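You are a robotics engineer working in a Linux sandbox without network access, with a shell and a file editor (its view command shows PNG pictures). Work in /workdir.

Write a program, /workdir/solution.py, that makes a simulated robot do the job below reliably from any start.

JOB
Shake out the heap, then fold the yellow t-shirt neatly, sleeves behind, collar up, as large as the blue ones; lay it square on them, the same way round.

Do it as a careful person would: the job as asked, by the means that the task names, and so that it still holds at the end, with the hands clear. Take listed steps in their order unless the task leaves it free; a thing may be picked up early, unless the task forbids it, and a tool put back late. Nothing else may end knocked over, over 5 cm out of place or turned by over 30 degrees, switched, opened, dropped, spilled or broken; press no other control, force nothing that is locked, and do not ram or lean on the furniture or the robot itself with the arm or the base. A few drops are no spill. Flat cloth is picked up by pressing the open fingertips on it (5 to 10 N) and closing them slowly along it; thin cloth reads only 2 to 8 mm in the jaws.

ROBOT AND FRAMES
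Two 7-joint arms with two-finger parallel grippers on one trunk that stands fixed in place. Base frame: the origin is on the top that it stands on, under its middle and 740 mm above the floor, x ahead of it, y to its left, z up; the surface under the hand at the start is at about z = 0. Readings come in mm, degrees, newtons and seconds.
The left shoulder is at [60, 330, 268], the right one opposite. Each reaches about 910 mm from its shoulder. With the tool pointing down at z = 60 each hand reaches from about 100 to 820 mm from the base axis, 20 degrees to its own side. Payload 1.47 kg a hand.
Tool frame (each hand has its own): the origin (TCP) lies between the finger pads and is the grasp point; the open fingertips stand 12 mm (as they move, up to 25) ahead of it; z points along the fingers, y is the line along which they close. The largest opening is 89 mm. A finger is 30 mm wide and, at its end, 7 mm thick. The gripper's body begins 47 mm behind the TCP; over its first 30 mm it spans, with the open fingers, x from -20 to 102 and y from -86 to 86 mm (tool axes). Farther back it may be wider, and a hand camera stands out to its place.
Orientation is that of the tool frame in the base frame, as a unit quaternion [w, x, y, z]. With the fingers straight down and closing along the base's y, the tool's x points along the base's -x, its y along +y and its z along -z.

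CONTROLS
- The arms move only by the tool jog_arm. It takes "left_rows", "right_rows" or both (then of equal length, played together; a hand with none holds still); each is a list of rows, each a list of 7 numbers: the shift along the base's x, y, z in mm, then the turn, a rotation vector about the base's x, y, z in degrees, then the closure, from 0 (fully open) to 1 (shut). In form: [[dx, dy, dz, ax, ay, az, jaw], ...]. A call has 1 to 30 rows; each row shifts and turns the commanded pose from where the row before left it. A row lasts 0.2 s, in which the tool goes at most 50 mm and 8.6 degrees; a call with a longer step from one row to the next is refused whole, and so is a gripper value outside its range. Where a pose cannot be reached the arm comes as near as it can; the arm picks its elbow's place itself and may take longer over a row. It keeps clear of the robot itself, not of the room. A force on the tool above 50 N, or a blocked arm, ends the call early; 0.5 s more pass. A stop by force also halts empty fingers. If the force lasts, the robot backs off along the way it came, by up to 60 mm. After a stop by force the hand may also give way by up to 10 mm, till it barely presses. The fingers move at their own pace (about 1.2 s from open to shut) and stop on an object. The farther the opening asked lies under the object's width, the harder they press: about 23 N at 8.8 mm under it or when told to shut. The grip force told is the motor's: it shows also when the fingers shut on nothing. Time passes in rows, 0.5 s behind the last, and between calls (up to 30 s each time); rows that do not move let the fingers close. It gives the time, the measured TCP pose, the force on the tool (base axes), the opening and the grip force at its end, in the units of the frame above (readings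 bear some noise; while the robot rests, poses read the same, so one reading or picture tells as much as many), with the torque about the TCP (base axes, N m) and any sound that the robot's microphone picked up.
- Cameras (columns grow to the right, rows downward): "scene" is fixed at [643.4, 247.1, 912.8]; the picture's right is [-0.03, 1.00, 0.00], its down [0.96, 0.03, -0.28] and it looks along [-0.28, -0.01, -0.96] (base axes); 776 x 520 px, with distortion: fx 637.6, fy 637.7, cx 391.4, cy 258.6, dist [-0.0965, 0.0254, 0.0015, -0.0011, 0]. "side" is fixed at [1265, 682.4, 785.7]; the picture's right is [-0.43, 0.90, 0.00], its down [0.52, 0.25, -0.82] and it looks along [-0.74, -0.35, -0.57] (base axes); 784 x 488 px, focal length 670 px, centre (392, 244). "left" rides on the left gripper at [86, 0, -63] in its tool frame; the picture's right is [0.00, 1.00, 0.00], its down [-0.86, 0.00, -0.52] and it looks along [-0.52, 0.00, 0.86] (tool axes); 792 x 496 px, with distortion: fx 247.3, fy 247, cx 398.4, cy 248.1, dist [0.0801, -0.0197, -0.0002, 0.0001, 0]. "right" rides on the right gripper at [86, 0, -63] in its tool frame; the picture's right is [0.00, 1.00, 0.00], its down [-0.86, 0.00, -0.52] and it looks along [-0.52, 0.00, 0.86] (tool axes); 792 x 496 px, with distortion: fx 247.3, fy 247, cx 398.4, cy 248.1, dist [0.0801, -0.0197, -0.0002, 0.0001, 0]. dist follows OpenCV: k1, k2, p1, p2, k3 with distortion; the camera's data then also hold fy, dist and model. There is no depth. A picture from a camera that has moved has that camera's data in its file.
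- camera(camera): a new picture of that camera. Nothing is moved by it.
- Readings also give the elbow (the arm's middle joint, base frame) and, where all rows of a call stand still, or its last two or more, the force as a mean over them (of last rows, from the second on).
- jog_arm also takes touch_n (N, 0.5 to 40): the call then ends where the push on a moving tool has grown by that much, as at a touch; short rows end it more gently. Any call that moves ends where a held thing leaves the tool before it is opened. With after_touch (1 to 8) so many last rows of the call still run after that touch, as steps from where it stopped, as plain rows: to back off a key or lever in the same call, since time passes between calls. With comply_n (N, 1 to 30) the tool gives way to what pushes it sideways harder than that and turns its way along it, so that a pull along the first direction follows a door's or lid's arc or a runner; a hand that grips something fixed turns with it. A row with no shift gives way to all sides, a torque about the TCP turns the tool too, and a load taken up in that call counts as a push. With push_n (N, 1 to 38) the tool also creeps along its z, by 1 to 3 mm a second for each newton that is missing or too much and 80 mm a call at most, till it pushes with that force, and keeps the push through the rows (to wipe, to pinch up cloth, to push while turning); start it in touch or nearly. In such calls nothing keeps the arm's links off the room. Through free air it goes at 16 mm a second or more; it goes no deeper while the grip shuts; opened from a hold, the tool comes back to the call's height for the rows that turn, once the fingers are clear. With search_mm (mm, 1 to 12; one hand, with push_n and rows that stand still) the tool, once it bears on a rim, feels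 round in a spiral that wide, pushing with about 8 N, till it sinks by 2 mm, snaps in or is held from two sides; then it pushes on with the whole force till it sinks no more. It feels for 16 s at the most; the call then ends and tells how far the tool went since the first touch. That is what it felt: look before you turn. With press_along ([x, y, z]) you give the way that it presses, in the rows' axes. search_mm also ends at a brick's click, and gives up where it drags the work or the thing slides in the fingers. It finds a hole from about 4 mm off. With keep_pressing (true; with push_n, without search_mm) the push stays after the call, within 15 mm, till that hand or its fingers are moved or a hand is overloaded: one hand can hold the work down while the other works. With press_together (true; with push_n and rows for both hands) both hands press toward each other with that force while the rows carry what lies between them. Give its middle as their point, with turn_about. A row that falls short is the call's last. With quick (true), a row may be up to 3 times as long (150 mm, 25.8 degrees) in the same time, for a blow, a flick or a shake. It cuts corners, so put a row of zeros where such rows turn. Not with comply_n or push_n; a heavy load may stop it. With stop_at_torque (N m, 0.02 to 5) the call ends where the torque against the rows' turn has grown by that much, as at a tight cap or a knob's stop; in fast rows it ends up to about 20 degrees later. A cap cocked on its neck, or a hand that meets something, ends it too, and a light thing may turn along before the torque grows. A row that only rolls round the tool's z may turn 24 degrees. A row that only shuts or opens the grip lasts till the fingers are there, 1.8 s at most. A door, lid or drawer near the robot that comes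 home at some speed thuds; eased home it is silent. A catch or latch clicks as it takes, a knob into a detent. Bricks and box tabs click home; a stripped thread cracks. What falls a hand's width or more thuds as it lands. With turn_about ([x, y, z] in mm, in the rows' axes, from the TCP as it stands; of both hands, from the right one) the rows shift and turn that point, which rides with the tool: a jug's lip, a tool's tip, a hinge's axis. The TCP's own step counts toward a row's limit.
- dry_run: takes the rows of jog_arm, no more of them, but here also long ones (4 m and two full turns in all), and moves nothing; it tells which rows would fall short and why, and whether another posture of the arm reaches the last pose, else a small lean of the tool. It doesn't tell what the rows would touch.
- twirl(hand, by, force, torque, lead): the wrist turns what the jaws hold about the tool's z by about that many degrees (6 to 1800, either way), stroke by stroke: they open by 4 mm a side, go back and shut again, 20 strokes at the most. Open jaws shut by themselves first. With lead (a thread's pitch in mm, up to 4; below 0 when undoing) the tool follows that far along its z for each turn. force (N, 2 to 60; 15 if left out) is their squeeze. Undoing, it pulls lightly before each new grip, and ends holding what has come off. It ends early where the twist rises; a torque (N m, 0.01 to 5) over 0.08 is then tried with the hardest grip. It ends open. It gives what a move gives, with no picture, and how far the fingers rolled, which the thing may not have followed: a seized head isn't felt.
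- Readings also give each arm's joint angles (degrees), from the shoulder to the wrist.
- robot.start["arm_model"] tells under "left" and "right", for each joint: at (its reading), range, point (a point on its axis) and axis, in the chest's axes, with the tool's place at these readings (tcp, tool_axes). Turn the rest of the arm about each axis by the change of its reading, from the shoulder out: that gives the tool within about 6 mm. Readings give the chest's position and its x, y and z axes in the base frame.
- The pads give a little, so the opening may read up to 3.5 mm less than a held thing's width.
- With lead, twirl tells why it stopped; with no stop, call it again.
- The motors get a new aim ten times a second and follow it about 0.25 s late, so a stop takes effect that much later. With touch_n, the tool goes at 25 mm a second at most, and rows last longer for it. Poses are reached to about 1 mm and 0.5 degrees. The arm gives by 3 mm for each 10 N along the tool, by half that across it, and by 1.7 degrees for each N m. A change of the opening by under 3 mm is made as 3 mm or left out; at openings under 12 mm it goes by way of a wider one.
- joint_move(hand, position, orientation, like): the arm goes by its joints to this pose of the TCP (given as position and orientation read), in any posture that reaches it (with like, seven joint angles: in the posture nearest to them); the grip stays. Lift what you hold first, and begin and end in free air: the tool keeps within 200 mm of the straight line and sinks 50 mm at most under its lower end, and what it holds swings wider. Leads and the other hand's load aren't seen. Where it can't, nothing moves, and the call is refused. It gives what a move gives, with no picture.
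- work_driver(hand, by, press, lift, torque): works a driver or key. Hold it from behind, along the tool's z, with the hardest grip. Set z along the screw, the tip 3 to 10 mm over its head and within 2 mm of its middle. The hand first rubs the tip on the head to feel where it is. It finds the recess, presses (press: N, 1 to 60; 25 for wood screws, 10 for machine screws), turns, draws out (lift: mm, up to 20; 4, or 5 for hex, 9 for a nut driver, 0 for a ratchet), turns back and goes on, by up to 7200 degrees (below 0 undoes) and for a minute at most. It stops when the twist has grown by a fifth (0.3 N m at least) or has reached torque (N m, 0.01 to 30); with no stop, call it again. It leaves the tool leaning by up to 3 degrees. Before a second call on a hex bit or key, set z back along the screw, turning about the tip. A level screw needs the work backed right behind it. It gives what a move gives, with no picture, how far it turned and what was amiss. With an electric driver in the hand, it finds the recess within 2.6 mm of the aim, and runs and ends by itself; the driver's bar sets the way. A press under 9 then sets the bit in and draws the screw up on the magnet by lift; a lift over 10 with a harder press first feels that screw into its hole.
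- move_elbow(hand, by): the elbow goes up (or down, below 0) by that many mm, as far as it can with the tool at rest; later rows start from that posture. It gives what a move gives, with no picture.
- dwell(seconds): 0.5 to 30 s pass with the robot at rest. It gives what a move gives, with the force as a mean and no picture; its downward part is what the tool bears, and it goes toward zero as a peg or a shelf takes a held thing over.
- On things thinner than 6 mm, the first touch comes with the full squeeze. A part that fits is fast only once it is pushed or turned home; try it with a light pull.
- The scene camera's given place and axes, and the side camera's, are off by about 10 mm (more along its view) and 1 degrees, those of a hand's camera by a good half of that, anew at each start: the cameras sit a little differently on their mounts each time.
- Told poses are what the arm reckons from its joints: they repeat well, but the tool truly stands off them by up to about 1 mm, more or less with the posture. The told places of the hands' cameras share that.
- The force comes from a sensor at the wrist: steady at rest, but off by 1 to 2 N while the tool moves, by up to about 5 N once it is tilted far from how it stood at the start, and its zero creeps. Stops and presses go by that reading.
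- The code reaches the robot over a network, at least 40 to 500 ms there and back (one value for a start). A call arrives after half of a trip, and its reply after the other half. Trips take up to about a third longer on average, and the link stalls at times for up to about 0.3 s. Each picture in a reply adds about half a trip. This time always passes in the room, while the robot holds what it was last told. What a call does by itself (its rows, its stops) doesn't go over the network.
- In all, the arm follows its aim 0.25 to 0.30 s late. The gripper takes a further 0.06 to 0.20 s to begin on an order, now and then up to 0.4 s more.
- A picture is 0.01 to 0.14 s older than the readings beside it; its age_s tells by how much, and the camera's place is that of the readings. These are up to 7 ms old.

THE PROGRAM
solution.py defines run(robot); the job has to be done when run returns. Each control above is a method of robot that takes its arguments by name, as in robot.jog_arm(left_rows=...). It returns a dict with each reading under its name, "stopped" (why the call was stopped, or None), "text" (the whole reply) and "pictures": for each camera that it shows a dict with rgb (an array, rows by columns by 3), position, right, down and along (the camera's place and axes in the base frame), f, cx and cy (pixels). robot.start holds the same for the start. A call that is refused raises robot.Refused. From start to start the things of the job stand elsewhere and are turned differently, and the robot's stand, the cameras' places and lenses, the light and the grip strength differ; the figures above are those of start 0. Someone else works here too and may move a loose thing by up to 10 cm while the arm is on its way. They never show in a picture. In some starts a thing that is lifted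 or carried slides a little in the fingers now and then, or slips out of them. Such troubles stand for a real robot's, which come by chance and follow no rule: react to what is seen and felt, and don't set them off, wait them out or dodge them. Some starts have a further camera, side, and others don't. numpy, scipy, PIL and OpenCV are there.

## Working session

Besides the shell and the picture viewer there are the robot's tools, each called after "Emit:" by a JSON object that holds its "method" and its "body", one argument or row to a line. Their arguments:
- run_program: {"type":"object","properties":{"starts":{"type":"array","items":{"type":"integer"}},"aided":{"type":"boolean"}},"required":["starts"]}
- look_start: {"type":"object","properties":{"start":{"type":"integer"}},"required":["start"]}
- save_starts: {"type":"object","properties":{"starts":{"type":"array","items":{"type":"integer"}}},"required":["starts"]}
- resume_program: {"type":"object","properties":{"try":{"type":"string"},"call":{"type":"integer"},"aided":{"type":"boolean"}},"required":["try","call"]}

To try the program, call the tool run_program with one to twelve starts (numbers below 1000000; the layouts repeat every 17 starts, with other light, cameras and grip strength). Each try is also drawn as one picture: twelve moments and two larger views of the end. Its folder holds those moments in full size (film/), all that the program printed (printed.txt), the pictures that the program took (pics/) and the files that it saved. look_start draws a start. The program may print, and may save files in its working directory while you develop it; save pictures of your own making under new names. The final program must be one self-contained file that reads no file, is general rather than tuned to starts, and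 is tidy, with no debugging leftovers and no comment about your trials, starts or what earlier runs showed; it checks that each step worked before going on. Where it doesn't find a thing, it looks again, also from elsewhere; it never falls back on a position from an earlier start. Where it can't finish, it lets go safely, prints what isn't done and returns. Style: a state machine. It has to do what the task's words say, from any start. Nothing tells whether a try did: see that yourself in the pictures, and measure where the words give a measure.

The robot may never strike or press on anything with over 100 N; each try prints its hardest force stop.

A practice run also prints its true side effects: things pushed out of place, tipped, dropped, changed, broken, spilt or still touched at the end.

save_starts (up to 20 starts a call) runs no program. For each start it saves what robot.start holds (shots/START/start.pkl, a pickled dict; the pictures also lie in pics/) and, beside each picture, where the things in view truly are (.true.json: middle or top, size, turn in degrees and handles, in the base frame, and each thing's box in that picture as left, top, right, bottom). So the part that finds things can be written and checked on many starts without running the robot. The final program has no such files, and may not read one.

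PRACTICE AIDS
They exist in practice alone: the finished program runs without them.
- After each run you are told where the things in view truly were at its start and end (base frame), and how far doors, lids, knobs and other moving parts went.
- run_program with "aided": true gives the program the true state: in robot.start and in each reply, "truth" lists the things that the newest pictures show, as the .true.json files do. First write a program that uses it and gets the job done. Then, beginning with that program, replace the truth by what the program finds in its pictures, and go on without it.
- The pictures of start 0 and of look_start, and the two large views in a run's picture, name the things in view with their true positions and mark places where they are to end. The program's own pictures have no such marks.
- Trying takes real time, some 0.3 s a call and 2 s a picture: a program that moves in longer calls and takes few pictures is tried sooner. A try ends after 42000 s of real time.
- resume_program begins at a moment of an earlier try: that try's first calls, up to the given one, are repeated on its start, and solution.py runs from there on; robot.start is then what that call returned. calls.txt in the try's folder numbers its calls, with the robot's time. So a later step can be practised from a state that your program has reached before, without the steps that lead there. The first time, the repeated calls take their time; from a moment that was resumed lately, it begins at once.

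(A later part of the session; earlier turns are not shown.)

```bash
cd /workdir && wc -l src/*.py && cat /tmp/l1.txt | tail -40; ps aux | grep python | head
```

```text
   173 src/a_geom.py
   420 src/b_arm.py
   157 src/c_body.py
   304 src/d_sight.py
   402 src/e_moves.py
   493 src/f_plans.py
   165 src/g_eyes.py
   121 src/h_holds.py
   221 src/i_job.py
   155 src/z_weights.py
  2611 total
3: direct None | (0,0) - | (40,0) - | (80,0) L4.7 D2 0.6 m13 | (80,-20) L3.6 D2 0.3 m13 | (80,20) L6.3 D2 0.8 m13 | (120,0) - | (120,-25) - | (120,25) L3.7 D2 5.3 m13 107s
9: direct (1, np.float64(6.0), 41) | (0,0) - | (40,0) - | (80,0) L8.9 D1 0.5 m12 | (80,-20) L0.5 D1 0.5 m8 | (80,20) - | (120,0) - | (120,-25) L4.3 D1 0.4 m8 | (120,25) - | (-40,0) L3.2 D2 0.9 m14 88s
6: direct (1, np.float64(1.2), 36) | (0,0) - | (40,0) L0.5 D2 3.0 m14 | (80,0) - | (80,-20) - | (80,20) L2.6 D2 0.9 m14 | (120,0) - | (120,-25) - | (120,25) L1.5 D2 0.8 m14 | (-40,0) L0.6 D2 0.2 m14 96s
10: direct (1, np.float64(5.6), 16) | (0,0) L1.0 | (40,0) L1.5 D1 0.5 m8 | (80,0) L1.0 D1 0.4 m12 | (80,-20) - | (80,20) L5.1 D1 0.5 m8 34s
13: direct (1, np.float64(5.5), 5) | (0,0) - | (40,0) - | (80,0) L8.8 D2 0.1 m13 | (80,-20) - | (80,20) L5.5 D2 1.8 m13 | (120,0) L6.5 D2 0.2 m13 | (120,-25) - | (120,25) L8.1 D1 0.4 m8 95s
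4: direct (1, np.float64(3.0), 4) | (0,0) L9.5 | (40,0) - | (80,0) L4.2 D2 0.2 m14 | (80,-20) - | (80,20) L4.2 D2 2.8 m14 | (120,0) L4.2 D2 4.9 m14 70s
8: direct (2, np.float64(0.8), 7) | (0,0) L2.1 | (40,0) L8.0 D2 0.4 m14 | (80,0) - | (80,-20) L1.6 D2 0.3 m14 | (80,20) - | (120,0) blocked | (120,-25) L1.1 D2 0.4 m14 20s
0: direct (2, np.float64(0.5), 7) | (0,0) L0.4 | (40,0) L0.3 D2 0.0 m14 | (80,0) L0.9 D2 0.1 m14 | (80,-20) L0.6 D2 0.1 m14 11s
agent     7850  0.0  0.0   4320  2656 ?        S    14:11   0:00 grep python
```

```bash
cd /workdir && cat src/i_job.py
```

```text
# ---------------------------------------------------------------- the job

MOST_HANDLINGS, MOST_STEPS = 40, 150
ON_PILE = 16.0          # how far an edge of the folded shirt may end from the pile's
ALL_LAYERS = 2.2        # the least that the jaws read on both layers of an edge


class State(Enum):
    FIND_PILE = "finding the pile of blue shirts"
    INSPECT = "seeing how the yellow shirt lies"
    SHAKE_OUT = "shaking the shirt out"
    FOLD_SIDE = "folding a side in"
    CHECK_SIDES = "checking the folded sides"
    FOLD_HALF = "folding the shirt in half"
    CHECK_PACKET = "checking the folded shirt"
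    CARRY = "bringing the folded shirt onto the pile"
    DONE = "done"


# Where the job goes on after a trouble; a state that is not named here is tried again.
AFTER_TROUBLE = {State.SHAKE_OUT: State.INSPECT, State.FOLD_SIDE: State.CHECK_SIDES,
                 State.FOLD_HALF: State.CHECK_SIDES, State.CARRY: State.CHECK_PACKET}


class Job:
    """The state machine. Each state's method gives the next state; each handling is followed by a look."""

    def __init__(self, robot):
        self.body = Body(robot)
        views = [View(picture) for camera, picture in robot.start["pictures"].items() if camera != "side"]
        self.room = find_room(views, [arm.base for arm in self.body.arms.values()])
        self.handler = Handler(self.body, self.room)
        self.eyes, self.shaker = Eyes(self.handler), Shaker(self.handler)
        self.handlings, self.just_missed = 0, False
        self.size = self.planned_for = self.folder = self.carrier = self.spots = None
        self.expected = self.outline = self.views = self.spread = None      # where the shirt should be; what was seen
        self.frame = self.folds = self.side = self.tries = None             # folds and tries are kept for each side
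        self.packet, self.moves = None, 0

    def run(self):
        state = State.FIND_PILE
        try:
            for _ in range(MOST_STEPS):
                print(state.value)
                if state is State.DONE:
                    return
                state = self.step(state)
            raise Unfinished("too many steps have failed")
        except Unfinished as reason:
            self.let_go_safely()
            print(f"Not done: the yellow shirt does not lie folded on the pile. Stopped while {state.value}: {reason}.")

    def step(self, state):
        try:
            return getattr(self, state.name.lower())()
        except NoWay as trouble:
            return State.INSPECT if state is State.SHAKE_OUT else self.start_over(trouble)
        except (Trouble, self.body.robot.Refused, ValueError, IndexError) as trouble:
            self.report(trouble)
            self.let_go_safely()
            return AFTER_TROUBLE.get(state, state)

    # ---- what the states share

    def report(self, trouble):
        print(f"  {trouble}")

    def let_go_safely(self):
        for _ in range(3):
            with contextlib.suppress(Trouble, self.body.robot.Refused):
                return self.handler.let_go_anywhere()

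    def start_over(self, reason):
        self.report(reason)
        if self.folds is not None:
            self.spread, self.folds, self.shaker.hem = Spread(self.outline, 0), None, None
        return State.SHAKE_OUT

    def plan_ahead(self):
        """Work out the spots for folding, anew if the pile has moved."""
        if self.planned_for is None or norm(self.planned_for.corners() - self.room.pile.corners()).max() > 25:
            self.planned_for = self.room.pile
            self.spots = Spots(self.handler, self.folder, self.carrier)

    def see(self, height, views=None):
        self.outline, self.views = self.eyes.shirt(self.expected, height, views)
        self.expected = self.outline.points

    def take(self, course, height, keys, least=ALL_LAYERS):
        """Go to the course's grips, correct so many of its keys by a look from there, and pinch the cloth."""
        if self.handlings >= MOST_HANDLINGS:
            raise Unfinished(f"the shirt has been handled {MOST_HANDLINGS} times")
        self.handler.approach(course)
        for hand, grip in course.grips.items():
            course.places[hand][:keys] += self.eyes.aim(hand, grip, self.outline, height)
        self.handlings += 1
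        self.handler.pinch(course)
        held = self.handler.holding() if self.just_missed else self.handler.holding(least)
        empty = [grip.middle for hand, grip in course.grips.items() if hand not in held]
        self.just_missed, self.shaker.missed = bool(empty), self.shaker.missed + empty if empty else []
        if empty:
            raise Trouble("the jaws have not caught the cloth")

    def lay_down(self, course, speed, homeward=False):
        self.handler.carry(course, range(2, course.count - 2), speed, homeward)
        self.handler.let_go(course)

    # ---- the states

    def find_pile(self):
        self.expected = self.eyes.search(yellowness, 5000, "the yellow shirt")
        self.eyes.find_pile()
        self.size = self.room.pile.size + ROUNDING
        self.folder, self.carrier = Folder(self.handler, self.size), Carrier(self.handler, self.size)
        return State.INSPECT

    def inspect(self):
        self.folds = None
        self.see(4)
        self.spread = spread = Spread(self.outline, 1 + 0.04 * len(self.shaker.used))
        if spread.open:
            spread.face = self.eyes.face(spread.frame)
        ready = self.shaker.used and spread.flat and spread.face > 0
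        if ready or (self.shaker.used and self.room.pile.outside(self.outline.rim).min() < 110):
            self.eyes.follow_pile()
        self.plan_ahead()
        if not ready:
            return State.SHAKE_OUT
        self.spots.rehearse(spread.frame)
        self.frame, self.folds, self.tries, self.moves = spread.frame, {}, {1: 0, -1: 0}, 0
        return self.next_fold()

    def shake_out(self):
        choice, laying, course = self.shaker.plan(self.outline, self.spread, self.spots)
        self.take(course, 4, 2 * self.spread.open, 1.0)
        self.shaker.note(choice, laying, course.grips, self.spread.area)
        self.expected = laying.footprint()
        self.handler.carry(course, [1.18, 2, 3, 4], [130, 300, 420, 420])
        self.handler.check_course(course, 4)
        stages = {6: 300, 7: 300, 8: 300, 9: 300}.items()
        if not choice.straight or not self.spread.open:
            if len(course.hands) == 2:
                self.handler.stretch(course, 5)
            stages = [(5, 240), *[(5.45, 600), (5, 600)] * 2, *stages]
        self.handler.carry(course, *zip(*stages))
        self.handler.let_go(course)
        return State.INSPECT

    def next_fold(self):
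        """Choose the next fold from the outline: a side that sticks out, else the one in half."""
        for side in [*self.folds, *(side for side in (1, -1) if side not in self.folds)]:
            outs = side_profile(self.outline, self.frame, side)[1]
            line = self.folds.get(side, self.size[0] - self.folds.get(-side, self.size[0] / 2))
            edge = min(np.percentile(outs, 45), line + 20)
            if side in self.folds and np.sort(outs[3:-3])[2] < line - 32:
                return self.start_over("a side is folded in too far")
            if (outs < edge + 16).all():
                self.folds[side] = edge
                continue
            if self.tries[side] >= 5:
                return self.start_over("a side does not stay folded")
            self.side, self.folds[side] = side, line
            return State.FOLD_SIDE
        right, left = self.folds[1], self.folds[-1]
        if abs(right + left - self.size[0]) > 20 or abs(right - left) > 46:
            return self.start_over("the sides are not folded evenly to the pile's width")
        return State.FOLD_HALF

    def fold_side(self):
        courses = self.folder.side(self.outline, self.frame, self.side, self.folds[self.side], len(self.folds) == 2)
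        course = courses[self.tries[self.side] % len(courses)]
        self.take(course, 5, course.count)
        self.tries[self.side] += 1
        self.expected = self.frame.at(pattern(self.folds))
        self.lay_down(course, 200)
        return State.CHECK_SIDES

    def check_sides(self):
        self.see(6)
        moved = Frame(self.outline.centre - 0.52 * LENGTH * self.frame.up, self.frame.angle)
        points = pattern(self.folds)
        points = points[(points[:, 0] * self.side < 70) & (np.abs(points[:, 0]) < HEM[0] + 5)]
        self.frame = frame = fit_pattern(self.outline, points, [self.frame, moved])
        ends = frame.at([(out, up) for out in (-54, 0, 54) for up in (0, NAPE[1] + abs(out) / 5)])
        if np.abs(self.outline.inside(ends)).max() > 30:
            return State.INSPECT
        return self.next_fold()

    def fold_half(self):
        course, self.packet = self.folder.half(self.outline, self.frame)
        self.take(course, 8, course.count)
        self.expected = ring(self.packet.origin, 190)
        self.lay_down(course, 240)
        return State.CHECK_PACKET

    def check_packet(self):
        views = self.eyes.follow_pile()
        self.see(PACKET_HEIGHT, views if norm(self.packet.origin - self.room.pile.origin) < 90 else None)
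        self.packet = self.outline.box().facing(self.packet.angle)
        height = self.room.ground(self.packet.origin) + PACKET_HEIGHT
        flaws = packet_flaws(self.outline, self.views, self.packet, self.size, height)
        if max(flaws.values()) > 1 + 0.01 * self.handlings:
            self.plan_ahead()
            return self.start_over(f"the folded shirt is not neat: {max(flaws, key=flaws.get)}")
        if self.carrier.misfit(self.packet) < ON_PILE + 1.5 * min(self.moves, 5):
            return State.DONE
        return State.CARRY if self.moves < 7 else self.start_over("the folded shirt does not come to lie on the pile")

    def carry(self):
        move = self.carrier.plan(self.outline, self.packet)
        self.take(move.course, PACKET_HEIGHT, 3)
        self.moves += 1
        self.lay_down(move.course, 260 if move.lifted else 150, homeward=move.lifted)
        self.packet, self.expected = move.goal, ring(move.goal.origin, 190)
        return State.CHECK_PACKET


def run(robot):
    Job(robot).run()
```

```bash
cd /workdir && cat src/f_plans.py
```

```text
# ---------------------------------------------------------------- planning the folds

FLAP_ROLL = 4.0         # a fold comes out this much beyond the line that the cloth is mirrored about
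CREASE_ROLL = 15.0      # the length of cloth that the last fold takes up
STROKE = 28.0           # how far the fingers stroke on after letting go
# The arc of a fold: the shares of the way, of the height and of the hand's turn, and how far the fingers lean back.
FOLD_ARC = ((0.1, 0.48, 0.05, 0), (0.25, 0.9, 0.22, 5), (0.5, 1, 0.6, 14), (0.75, 0.87, 0.9, 20), (0.9, 0.43, 1, 24))


def leaning_key(place, yaw, back, base, loose, roam=(0, 0, 0, 0)):
    """A key with the fingers leaning along back. Far from the arm's foot the reach decides the lean instead."""
    forced = easy_lean(place - base)
    return Key(place, yaw, np.add(loose, (forced, forced, 0)), back * max(1 - forced / 30, 0), roam)


def closing_keys(place, yaw, ahead, base, swing=15):
    """Set the cloth down with the fingers leaning back, stroke on ahead and leave."""
    down = leaning_key(place, yaw, -24 * ahead, base, (26, 26, swing))
    beyond = place + STROKE * ahead
    return [down, Key(beyond + 2 * UP, yaw, lean=down.lean), leaning_key(beyond + HOVER * UP, yaw, -12 * ahead, base, (35, 35, swing + 10))]


def fold_keys(grip, yaw, base, target, highest, pull):
    """Carry an edge over to the target, turning it as its mirror image turns and pulling it along the crease.
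    The arc is as low as lets the cloth peel off the table without dragging."""
    way = target - grip.held
    height, crease = min(0.8 * max(norm(way[:2]) / 2, 28), highest), bearing(way) + 90
    twist, ahead = wrap(2 * (crease - bearing(grip.outward) - 90)), heading(2 * crease - bearing(grip.outward))
    arc = [leaning_key(grip.held + share * way + rise * height * UP + min(5 * share, 1) * pull, yaw + turned * twist,
                       -lean * ahead, base, (12 + lean + 0.12 * rise * height, 28, 15 + abs(twist) / 6))
           for share, rise, turned, lean in FOLD_ARC]
    return arc + closing_keys(target + pull / 2, yaw + twist, ahead, base, 15 + abs(twist) / 9)


def side_profile(outline, frame, side):
    """Places up the shirt, and how far out its edge lies at each."""
    ups = np.arange(14, 432, 8.0)
    return ups, np.array([outline.extent(frame.at((0, up)), side * frame.side) for up in ups])


def hem_line(outline, frame, outs):
    """How far up the frame the hem lies, at these distances from the middle."""
    return 100 - np.median([outline.extent(frame.at((out, 100)), -frame.up) for out in outs])


class Folder:
    """Plans the folds from the shirt's outline."""

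    def __init__(self, handler, size):
        self.handler, self.size = handler, size

    def plan(self, targets):
        """The course that takes one grip or two to their targets, or None."""
        for _, grips in self.handler.hands_for(list(targets)):
            course = self.handler.plan(grips, lambda hand, yaw: fold_keys(
                grips[hand], yaw, self.handler.bases[hand], *targets[grips[hand]]))
            if course:
                return course
        return None

    def side(self, outline, frame, side, line, second):
        """Courses that fold a side in along a line: by its hem and its sleeve, at once if both hands can reach,
        or else by where it still sticks out most."""
        ups, outs = side_profile(outline, frame, side)
        hem = hem_line(outline, frame, side * (line - np.array([15, 30]))) + 16
        sleeve, worst = (outs - 500 * (np.abs(ups - SLEEVE_TIP[1] - 5) > 55)).argmax(), (outs - ups / 20).argmax()
        edges = [(outline.extent(frame.at((0, hem)), side * frame.side), hem, 9, 11),
                 (outs[sleeve] - 3, ups[sleeve], 11, 11 + 12 * second)]
        edges = ([edge for edge in edges if edge[0] > line + 28]
                 or [(outs[worst], ups[worst] + 6, np.clip((outs[worst] - line) / 2.2, 8, 11), 13)])
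        targets = {}
        for out, up, depth, height in edges:
            grip = Grip(frame.at((side * out, up)) + 3 * UP, side * frame.side, depth)
            held = side * frame.local(grip.held)[0]
            targets[grip] = frame.at((side * min(2 * (line - FLAP_ROLL) - held, held - 10), up)) + height * UP, 100, 0 * UP
        both = self.plan(targets)
        courses = [both] if both or len(targets) == 1 else [self.plan({grip: targets[grip]}) for grip in targets]
        if not all(courses):
            raise NoWay("the arms cannot fold the side in where the shirt lies")
        return courses

    def half(self, outline, frame):
        """The course that brings the shoulders over onto the hem, and where the folded shirt will lie."""
        (ups, right), (_, left) = (side_profile(outline, frame, side) for side in (1, -1))
        slope, offset = np.polyfit(ups[2:-3], (right - left)[2:-3] / 2, 1)
        frame = Frame(frame.at((offset, 0)), frame.angle - np.degrees(slope))
        hem = hem_line(outline, frame, (-80, -40, 0, 40, 80))
        top = 200 + np.mean([outline.extent(frame.at((side * NECK_SIDE[0], 200)), frame.up) for side in (1, -1)])
        crease = min(top - self.size[1], (hem + top) / 2) - CREASE_ROLL / 2
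        targets = {}
        for side in (1, -1):
            outward = heading(frame.angle - 45 * side)
            grip = Grip(outline.tip(frame.at((side * self.size[0] / 2, top - 25)), outward) + 6 * UP, outward, 13)
            out, up = frame.local(grip.held)
            targets[grip] = frame.at((out, 2 * crease - up)) + 22 * UP, 68, 10 * side * frame.side
        course = self.plan(targets)
        if course is None:
            raise NoWay("the arms cannot fold the shirt in half where it lies")
        return course, Box(frame.at((0, crease - self.size[1] / 2 + 10)), frame.angle + 180, self.size)

    def cost(self, frames):
        """Roughly how hard the three folds are for shirts that lie flat in these frames."""
        def paths(held, targets):
            return [frames.at([a, np.add(a, b) / 2, b]) + [[0, 0, 5], [0, 0, 60], [0, 0, 15]] for a, b in zip(held, targets)]

        def both(a, b):
            return np.minimum(self.handler.pair_cost(a, b), self.handler.pair_cost(b, a))

        cost = both(*paths([(85, 425), (-85, 425)], [(85, 20), (-85, 20)]))
        for side in (1, -1):
            pair = paths([(side * 150, 16), (side * 235, 345)], [(side * 30, 16), (side * -55, 345)])
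            singly = sum(np.minimum(*(reach.path_cost(path) for reach in self.handler.reach.values())) for path in pair)
            cost = cost + np.minimum(both(*pair), singly + HANDLING)
        return cost


# ---------------------------------------------------------------- planning the way of the folded shirt to the pile

PACKET_HEIGHT = 20.0
GYRATION = 86.0         # how far from its middle the friction under the folded shirt acts
SPREAD = 4.0            # each of two hands pulls this far outward to keep the edge between them taut


def line_angle(left, right):
    """How far the line from the right hand to the left one is turned from that of the shoulders."""
    return wrap(bearing(left - right) - 90)


def gateway(feet, start, goal):
    """Where a way leads between the pole and one of the arms' feet, and its direction there; None if it does not."""
    for foot in feet.values():
        across = unit(np.cross(UP, foot))
        before, after = across @ start, across @ goal
        if before * after < 0 and -10 < (start + (goal - start) * before / (before - after)) @ unit(foot) < norm(foot) + 150:
            return foot / 2, across * np.sign(after)
    return None


def trailed(packet, held, target):
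    """Where a folded shirt comes to lie that is drawn straight to a target by one point: it follows like a trailer."""
    lever, way = at_height(held - packet.origin, 0), at_height(target - held, 0)
    askew = np.radians(wrap(bearing(way) - bearing(lever)))
    turn = askew - 2 * np.arctan(np.tan(askew / 2) * np.exp(-norm(way) * norm(lever) / (GYRATION ** 2 + lever @ lever)))
    return Box(target - spin(turn * UP) @ lever, packet.angle + np.degrees(turn), packet.size)


Move = collections.namedtuple("Move", "course goal lifted")


class Carrier:
    """The hands draw the folded shirt onto the pile by an edge. Where they cannot, they lift it by its shoulders
    and lay it down, crease first, on the pile or short of it, from where it can be drawn on."""
    LANDINGS = ((0, 0), (40, 0), (80, 0), (80, -20), (80, 20), (120, 0), (120, -25), (120, 25), (-40, 0),
                (170, -15), (170, 15), (170, -40), (170, 40), (250, 0), (250, -45), (250, 45))    # how short, how much turned

    def __init__(self, handler, size):
        self.handler, self.room, self.size = handler, handler.room, size
        self.landings = list(self.LANDINGS)

    def misfit(self, packet):
        """How far the worst edge of the folded shirt lies from the pile's."""
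        corners = self.room.pile.local(packet.corners())
        return max(np.abs(corners.max(0) - self.size / 2).max(), np.abs(corners.min(0) + self.size / 2).max())

    def cost(self, packets):
        """Roughly how hard it is to lift folded shirts that lie so, with the hands the right way round for the pile."""
        pile, costs = self.room.pile, []
        for side in (1, -1):
            left, right = (packets.at([(out, 100), (out, -50), (out, -95)]) + np.outer([10, 190, 280], UP)
                           for out in (85 * side, -85 * side))
            crossed = np.maximum(abs(line_angle(side * pile.side, 0 * UP)) - 80, 0) / 15
            costs.append(self.handler.pair_cost(left, right) + crossed ** 2)
        return np.minimum(*costs) + norm(packets.origin - pile.origin) / 400

    def edge_grips(self, outline, packet):
        """Grips along the packet's upper edge, where the fingers stay off the flanks of the pile."""
        grips = []
        for out in np.linspace(-1, 1, 9) * (packet.size[0] / 2 - 32):
            edge = packet.at((out, outline.extent(packet.at((out, 0)), packet.up)))
            outside = self.room.pile.outside(edge - np.outer([-10, 15, 38], packet.up))
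            on_pile = outside[-1] < -10
            if on_pile or outside.min() > 25:
                grips.append(Grip(edge + (10 + on_pile * self.room.pile.height) * UP, packet.up, 14, 25))
        return grips

    def plan(self, outline, packet):
        """The next move toward the pile."""
        misfit, draw = self.misfit(packet), self.draw(outline, packet)
        if draw and self.misfit(draw.goal) < 0.3 * misfit + 12:
            return draw
        pile = self.room.pile
        for short, turn in self.landings:
            goal = Box(pile.origin + short * heading(pile.angle + turn / 2), pile.angle + turn, packet.size)
            if self.misfit(goal) > max(misfit - 20, 20) or self.handler.free(goal.corners(), 30, 500).min() < -10:
                continue
            course = self.lift(outline, packet, goal)
            if course and (not short or self.draw(drawn(goal.corners()), goal)):
                return Move(course, goal, True)
        if draw:
            return draw
        raise NoWay("the arms cannot bring the folded shirt to the pile from there")

    def lift(self, outline, packet, goal):
        """The course, if there is one, that lifts the folded shirt to the goal."""
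        handler, shoulders = self.handler, self.edge_grips(outline, packet)
        gate = gateway(handler.bases, packet.origin, goal.at((0, 60)))
        for _, grips in handler.hands_for(shoulders[::8]) if len(shoulders) == 9 else ():
            course = handler.plan(grips, *(functools.partial(self.lift_keys, grips, packet, goal, gate, lead)
                                           for lead in ((1, -1) if gate else (0,))))
            if course:
                return course
        return None

    def lift_keys(self, grips, packet, goal, gate, lead, hand, yaw):
        """Lift till the shirt hangs, set its crease down just beyond the goal's far edge and draw it down into place.
        It passes a gate edge on, with the left hand (1) or the right one (-1) in the lead."""
        grip, base, ground = grips[hand], self.handler.bases[hand], self.room.ground
        local, line = packet.local(grip.held), line_angle(grips["left"].held, grips["right"].held)
        hang, turn = packet.size[1] / 2 + local[1], wrap(line + goal.angle - packet.angle) - line
        low, far, near = ground(packet.origin), ground(goal.at((0, -80))), ground(goal.at(local))
        top = hang + max(low, far) + 25

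        def key(frame, turned, back, z, roam=(0, 0, 0, 0)):
            place = frame.at(local + [SPREAD * np.sign(local[0]), -back]) + z * UP
            return leaning_key(place, yaw + turned, 0 * UP, base, (15 + 0.2 * z, 28 + 0.14 * z, 25 + 0.1 * z), roam)

        keys = [key(packet, 0, 0.2 * hang, 0.35 * hang + low), key(packet, 0, 0.7 * hang, 0.9 * hang + low, (20, 20, 0, 6)),
                key(packet, 0, 0.9 * hang, top, (50, 50, 0, 15))]
        for step in (-130, 0) if gate else ():
            turned = line_angle(lead * gate[1], 0 * UP) - line
            keys.append(key(Frame(gate[0] + step * gate[1], packet.angle + turned), turned, local[1], top + 30, (90, 90, 40, 35)))
        keys += [key(goal, turn, hang + 20, top, (20, 20, 8, 6)), key(goal, turn, hang + 15, 0.92 * hang + far),
                 key(goal, turn, 0.55 * hang, 0.55 * hang + max(far, near)), key(goal, turn, 0.15 * hang, 0.18 * hang + near + 12)]
        return keys + closing_keys(key(goal, turn, -4, near + 18).position, yaw + turn, goal.up, base, 35)

    def draw(self, outline, packet):
        """The move that best draws the shirt toward the pile, by two points of an edge or else by one; or None."""
        pile, options = self.room.pile, []
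        for quarter in (0, 90, 180, 270):
            start, goal = (box.facing(box.angle + quarter) for box in (packet, Box(pile.origin, pile.angle, self.size)))
            grips = self.edge_grips(outline, start)
            goal = Box(goal.at((0, np.clip((goal.size - start.size)[1] / 2, 0, 10))), goal.angle, start.size)
            if len(grips) > 1 and self.can_steer(start, goal, grips[0], grips[-1]):
                options.append((0, [grips[0], grips[-1]], start, goal, goal))
            for grip in grips:
                target = goal.at(start.local(grip.held))
                for _ in range(3):
                    target = target + 0.8 * (goal.origin - trailed(start, grip.held, target).origin)
                way, end = at_height(target - grip.held, 0), trailed(start, grip.held, target)
                if min(unit(way) @ start.up, unit(way) @ unit(grip.held - start.origin)) > 0.6:
                    cost = 3 + norm(way) / 20 + (start.local(grip.held)[0] / 40) ** 2 + 3 * (quarter == 0)
                    options.append((cost, [grip], start, end, end))
        return self.best_draw(packet, options)

    @staticmethod
    def can_steer(start, goal, first, second):
        """Whether both grips pull, and neither would have to push, on the arc from start to goal."""
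< truncated lines 260-261 >
...rt.local(np.array([first.held, second.held]))
        moment = GYRATION ** 2 * np.radians(stage.angle - start.angle) + ends[0, 1] * aside
        return np.ptp(ends[:, 0]) > 105 and ends[0, 0] * ahead < moment < ends[1, 0] * ahead and abs(aside) < 0.7 * ahead

    def best_draw(self, packet, options):
        handler, rated = self.handler, []
        for cost, grips, start, goal, _ in options:
            end = goal.facing(goal.angle + packet.angle - start.angle)
            swept = start.toward(goal, np.linspace(0.1, 1, 10)).corners()
            if self.misfit(end) < self.misfit(packet) - 5 and handler.free(swept, 30, 500).min() > -12:
                rated.append((cost + (self.misfit(end) / 8) ** 2, grips, start, goal, end))
        for _, grips, start, goal, end in sorted(rated, key=lambda option: option[0])[:6]:
            for _, taken in handler.hands_for(grips):
                course = handler.plan(taken, functools.partial(self.draw_keys, taken, start, goal))
                if course and course.strain < 6:
                    return Move(course, end, False)
        return None

    def draw_keys(self, grips, start, goal, hand, yaw):
        """Raise the edge to just over the pile and draw it along: by two hands on an arc, by one straight."""
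        grip, base = grips[hand], self.handler.bases[hand]
        local, shares = start.local(grip.held), np.linspace(0, 1, 3 + int(norm(goal.origin - start.origin) / 80))
        stages = start.toward(goal, shares)
        places = (stages.at([local + [SPREAD * np.sign(local[0]), 0]])[:, 0] if len(grips) == 2
                  else start.at(local) + np.outer(shares, goal.at(local) - start.at(local))) + (self.room.pile.height + 18) * UP
        keys = [leaning_key(place, yaw + angle - start.angle, -20 * heading(angle), base, (25, 28, 25))
                for place, angle in zip(places[:-1], stages.angle)]
        return keys + closing_keys(places[-1], yaw + stages.angle[-1] - start.angle, goal.up, base, 25)


# ---------------------------------------------------------------- planning where and how the shirt is laid out

SLACK, DIAGONAL = 20.0, 40.0    # the hands are so much wider apart than the cloth lies; they hold its corners at this slant


class Hold:
    """A way to hold the shirt up: how near it brings it to lying flat, how far apart the hands are at most,
    how far and how wide the cloth hangs, where on the laid cloth it is likely to be taken next,
    and how far it is drawn along in laying it down."""

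    def __init__(self, worth, span, hang, width, next_grips, trail=None):
        self.worth, self.span, self.hang, self.width, self.next_grips = worth, span, hang, width, next_grips
        self.trail = trail or hang + 70


# By the parts in the hands: hem corners (H), sleeve tips (S), shoulders (A).
HOLDS = {"HH": Hold(1.0, 315, 450, 340, [(150, 15), (-150, 15)]),
         "AA": Hold(0.62, 300, 410, 400, [(150, 400), (-150, 400)]),
         "SS": Hold(0.55, 460, 380, 400, [(120, 370), (-120, 370)]),
         "AS": Hold(0.55, 380, 400, 400, [(140, 390), (-140, 390)]),
         "HS": Hold(0.5, 460, 380, 440, [(170, 60), (100, 340)]),
         "AH": Hold(0.42, 450, 380, 440, [(170, 60), (100, 340)])}
ONE_HAND = Hold(0.25, 0, 520, 220, [(0, 40), (0, 480)])
# Only the hem is laid out, wherever there is room, for the hands to swap its corners.
SWAP = Hold(0.93, 315, 450, 340, HOLDS["HH"].next_grips, trail=210)


class Laying:
    """A way to lay out the hanging cloth by drawing it along: the spot, the side of it (1, -1) at which
    the left hand ends, and the share of the cloth's length that it is lifted by. May stand for many spots."""
    SHARES = np.array([1, 0.7, 0.35, 0.08, 0])

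    def __init__(self, room, hold, spot, side, lift):
        self.room, self.hold, self.spot, self.side, self.lift = room, hold, spot, side, lift

    def end(self, hand):
        return self.side if hand == "left" else -self.side

    def footprint(self):
        """Points on which the cloth should come to lie."""
        hold = self.hold
        return self.spot.at(ring(0 * UP, 0.6)[:, :2] * (hold.width + 100 * (hold.span > 0), hold.trail) + (0, hold.trail / 2 - 30))

    def path(self, hand, span):
        """A hand's places from the top down."""
        outs = self.end(hand) * (span + SLACK * (self.SHARES > 0)) / 2 * (span > 0)
        places = self.spot.at(np.c_[outs, 15 + np.minimum(self.SHARES * (self.hold.hang + 70), self.hold.trail)])
        heights = np.maximum(self.SHARES * self.lift * self.hold.hang, self.room.ground(places)) + 8 + 4 * (self.SHARES > 0)
        return places + heights[..., None] * UP

    def keys(self, bases, grips, span, hand, yaw):
        """Rise in three keys, move apart, come down the path, stroke on and leave.
        The jaws turn square to the hanging cloth, and then to the slant at which a corner is laid down."""
        grip, base, path = grips[hand], bases[hand], self.path(hand, span)
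        middle, top = np.mean([grip.held for grip in grips.values()], 0), self.path(hand, 0)[0]
        if len(grips) == 2:
            line = line_angle(grips["left"].held, grips["right"].held)
            turn, slant = line_angle(self.side * self.spot.side, 0 * UP) - line, DIAGONAL * self.end(hand)
            square = turn + wrap(2 * (line - yaw - 90)) / 2
        else:
            turn, slant = wrap(bearing(path[-1] - base) - bearing(grip.held - base)), 0
            square = turn + wrap(2 * (self.spot.angle - yaw - 90 - turn)) / 2
        out = unit(grip.held - middle) * np.clip(norm(grip.held - middle) - 4, 0, span / 2)
        gate, swing = gateway(bases, middle, top), 0 if self.hold in (HOLDS["HH"], SWAP) else 35
        centres = middle + np.outer([0.1, 0.55, 1], top - middle)
        if gate:
            centres[:2] = middle, gate[0]
        keys = [Key(at_height(centre + spin(np.radians(share * turn) * UP) @ out, height * top[2]), yaw + share * square,
                    (85 * height, 40 * height + 35, 45 + swing), roam=roam)
                for centre, share, height, roam in zip(centres, (0.1, 0.55, 1), (0.3, 0.8, 1),
                                                       ((30, 30, 30, 10), (110, 110, 60, 35), (25, 25, 10, 15)))]
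        keys.append(Key(path[0], yaw + square))
        keys += [Key(place, yaw + square + (1 - share) * slant, (roll, pitch + easy_lean(path[-1] - base) / 2, 20 + 35 * share + swing))
                 for place, share, roll, pitch in zip(path[1:], self.SHARES[1:], (75, 55, 35), (60, 55, 40))]
        return keys + closing_keys(path[-1], yaw + square + slant, heading(self.spot.angle + 180 + slant), base, 15 + swing)


TRUNK = pattern({1: 115, -1: 115})      # the part of the shirt that stays where it is when the sides are folded in


class Spots:
    """Places all over the table for laying the shirt out. The grips end near a spot's origin, the cloth trails up."""

    def __init__(self, handler, folder, carrier):
        self.handler, self.folder, self.carrier, room, size = handler, folder, carrier, handler.room, carrier.size
        u, v, angle = np.meshgrid(np.arange(room.end - TABLE_LENGTH, room.end, 30.0),
                                  np.arange(room.wall - TABLE_DEPTH, room.wall, 30.0), np.arange(0, 360, 12.0))
        frames = Frame(u.reshape(-1, 1) * room.axes[0] + v.reshape(-1, 1) * room.axes[1], angle.ravel())
        usable = handler.free(frames.at([(0, 20), (0, 150), (0, 260)]), 0, 500).min(1) > 30
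        self.frames = frames = frames[usable]
        outline = pattern()[::3]
        beyond = np.maximum(np.abs(outline[:, 0]) - 135, 0)
        gaps = handler.free(frames.at(outline), 0.7 * beyond, beyond)
        cramped = (np.maximum(25 - gaps, 0) / 14) ** 2 + (np.maximum(25 - handler.free(frames.at(outline)), 0) / 50) ** 2
        roomy = (cramped.max(1) < 40) & (handler.free(frames.at(TRUNK[::3])).min(1) > 0)
        frames = frames[roomy]
        folded = Box(frames.at((0, size[1] / 2 - 10)), frames.angle + 180, size)
        costs = np.full(u.size, 80.0)
        costs[np.flatnonzero(usable)[roomy]] = np.minimum(cramped.max(1)[roomy] + folder.cost(frames) + carrier.cost(folded), 80)
        nearby = ndi.uniform_filter(costs.reshape(u.shape), 3, mode=["nearest", "nearest", "wrap"])
        self.folding = (0.6 * costs + 0.4 * nearby.ravel())[usable]   # how hard the rest of the job is from each spot
        self.holding = {hold: self.holding_after(hold) for hold in (*HOLDS.values(), ONE_HAND)}
        self.home, self.again = self.frames[self.folding.argmin()], {}
        self.weigh(0)
        proven = np.zeros(len(self.folding))
        for _ in range(12):
            spot = self.home
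            if proven[self.nearness(spot).argmax()] > 0.5:
                break
            with contextlib.suppress(NoWay):
                self.rehearse(spot)
                proven += self.nearness(spot)

    def holding_after(self, hold):
        """How hard it is to take the cloth next, after this hold: with the left hand at the first grip, and at the second."""
        places = self.frames.at(hold.next_grips) + 8 * UP
        shaky = (np.maximum(45 - self.handler.footing(places), 0) ** 2).sum(1) / (40 if hold is HOLDS["HH"] else 200)
        return np.minimum([self.handler.pair_cost(places[:, [k]], places[:, [1 - k]]) + shaky for k in (0, 1)], 60)

    def nearness(self, frame, reach=60.0):
        apart = norm(self.frames.origin - frame.origin) ** 2 + (4 * wrap(self.frames.angle - frame.angle)) ** 2
        return np.exp(-apart / reach ** 2)

    def rehearse(self, frame):
        """Plan the folds and the way to the pile in full for a shirt that lies flat in this frame.
        The spots round it count as easier or harder from then on."""
        folds, courses, line = {}, [], self.carrier.size[0] / 2
        try:
            if self.handler.free(frame.at(TRUNK)).min() < -12:
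                raise NoWay("the shirt does not lie on the bare table")
            for side in (1, -1):
                courses += self.folder.side(drawn(frame.at(pattern(folds))), frame, side, line, bool(folds))
                folds[side] = line
            course, packet = self.folder.half(drawn(frame.at(pattern(folds))), frame)
            courses.append(course)
            while self.carrier.misfit(packet) > 10:
                if len(courses) > 8:
                    raise NoWay("the way to the pile is too long from there")
                move = self.carrier.plan(drawn(packet.corners()), packet)
                courses, packet = courses + [move.course], move.goal
        except NoWay:
            self.weigh(25 * self.nearness(frame, 80))
            raise
        self.weigh((sum(max(course.strain - 3, 0) + 4 for course in courses) - 26) * self.nearness(frame))

    def weigh(self, extra):
        """Add to the cost of folding at each spot. Then reckon the best spot anew, and the cost of going on from each
        by another laying. The side at which the left hand must end for the back to come up stays the same
        from one laying to the next, unless the hem is laid so that the hands can swap corners."""
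        hem, hands = HOLDS["HH"], dict.fromkeys(HANDS)
        self.folding = self.folding + extra
        last = {side: self.layings(hands, hem, {side: self.folding})[0] for side in (1, -1)}
        least, best = min(last.values(), key=lambda option: option[0])
        self.folding, self.home, left = self.folding - least, best.spot, {side: last[side][0] - least for side in last}

        def again():
            return {face: HANDLING + np.minimum(self.holding[hem][0] + left[face], self.holding[hem][1] + left[-face]) for face in (1, -1)}

        worse = -best.side
        swapping = {side: again()[side * worse] for side in (1, -1)}
        left[worse] = min(left[worse], *(self.layings(hands, hold, swapping)[0][0] for hold in (hem, SWAP)))
        self.again = again()

    def liking(self, hold, sureness, keeping_side):
        """How much is left to do after a laying from this hold, at each spot, by the side at which the left hand ends."""
        holding = self.holding[HOLDS["HH"] if hold is SWAP else hold]
        if hold not in (HOLDS["HH"], SWAP):
            astray = norm(self.frames.at((0, 240)) - self.home.at((0, 240)))
            return dict.fromkeys((1, -1), 0.7 * holding.min(0) + 0.1 * holding.max(0) + astray / 50)
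        flat = 0 if hold is SWAP else 0.7 if sureness == 1 else 0.25
        after = {1: flat * np.minimum(self.folding, self.again[1]) + (1 - flat) * self.again[1], -1: self.again[-1]}
        return {side: sureness * ((after[side * keeping_side] if keeping_side else (after[1] + after[-1]) / 2) - HANDLING)
                + (1 - sureness) * holding.min(0) for side in (1, -1)}

    def layings(self, grips, hold, liking):
        """A few different layings, the best first, with their costs.
        Liking gives more cost for each spot, by the side of it at which the left hand ends."""
        handler, frames, hands = self.handler, self.frames, list(grips)
        footprint = np.stack(np.meshgrid(np.linspace(-0.5, 0.5, 4) * hold.width, np.linspace(0, max(hold.trail - 50, 330), 5)), -1)
        gaps = handler.free(frames.at(footprint.reshape(-1, 2)), 18, 500 if hold is SWAP else 25)
        cramped = (np.maximum(30 - gaps, 0) ** 2).mean(1) / 60
        starts = frames.at([(-hold.span / 2, hold.trail + 15), (hold.span / 2, hold.trail + 15)])
        cramped += (np.maximum(60 - handler.room.from_walls(starts), 0) ** 2).sum(1) / 300
        direct = all(grip and not gateway(handler.bases, grip.held, self.home.at((0, 240))) for grip in grips.values())
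        options = []
        for side in list(liking)[:len(hands)]:
            base = cramped + liking[side]
            near = np.argsort(base)[:2500]
            for lift, low in ((1, 0), (0.87, 3.5), (0.74, 14)):
                paths = {hand: Laying(handler.room, hold, frames[near], side, lift).path(hand, hold.span)[:, [0, 1, 2, 4]] for hand in hands}
                for hand, path in paths.items() if direct else ():
                    rise = grips[hand].held + np.array([[0.1, 0.1, 0.3], [0.55, 0.55, 0.8]]) * (path[:, :1] - grips[hand].held)
                    paths[hand] = np.concatenate([rise, path], 1)
                hard = handler.pair_cost(paths["left"], paths["right"]) if len(hands) == 2 else handler.reach[hands[0]].path_cost(paths[hands[0]])
                cost = base[near] + low + hard + 60 * (hard > 36)
                options += [(cost[i], Laying(handler.room, hold, frames[near[i]], side, lift)) for i in np.argsort(cost)[:80]]
        chosen, tried = [], []
        for cost, laying in sorted(options, key=lambda option: option[0]):
            path = laying.path(hands[0], hold.span)
            if len(chosen) < 5 and all(norm(path - earlier).max() > 70 for earlier in tried):
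                tried.append(path)
                chosen.append((cost, laying))
        return chosen
```

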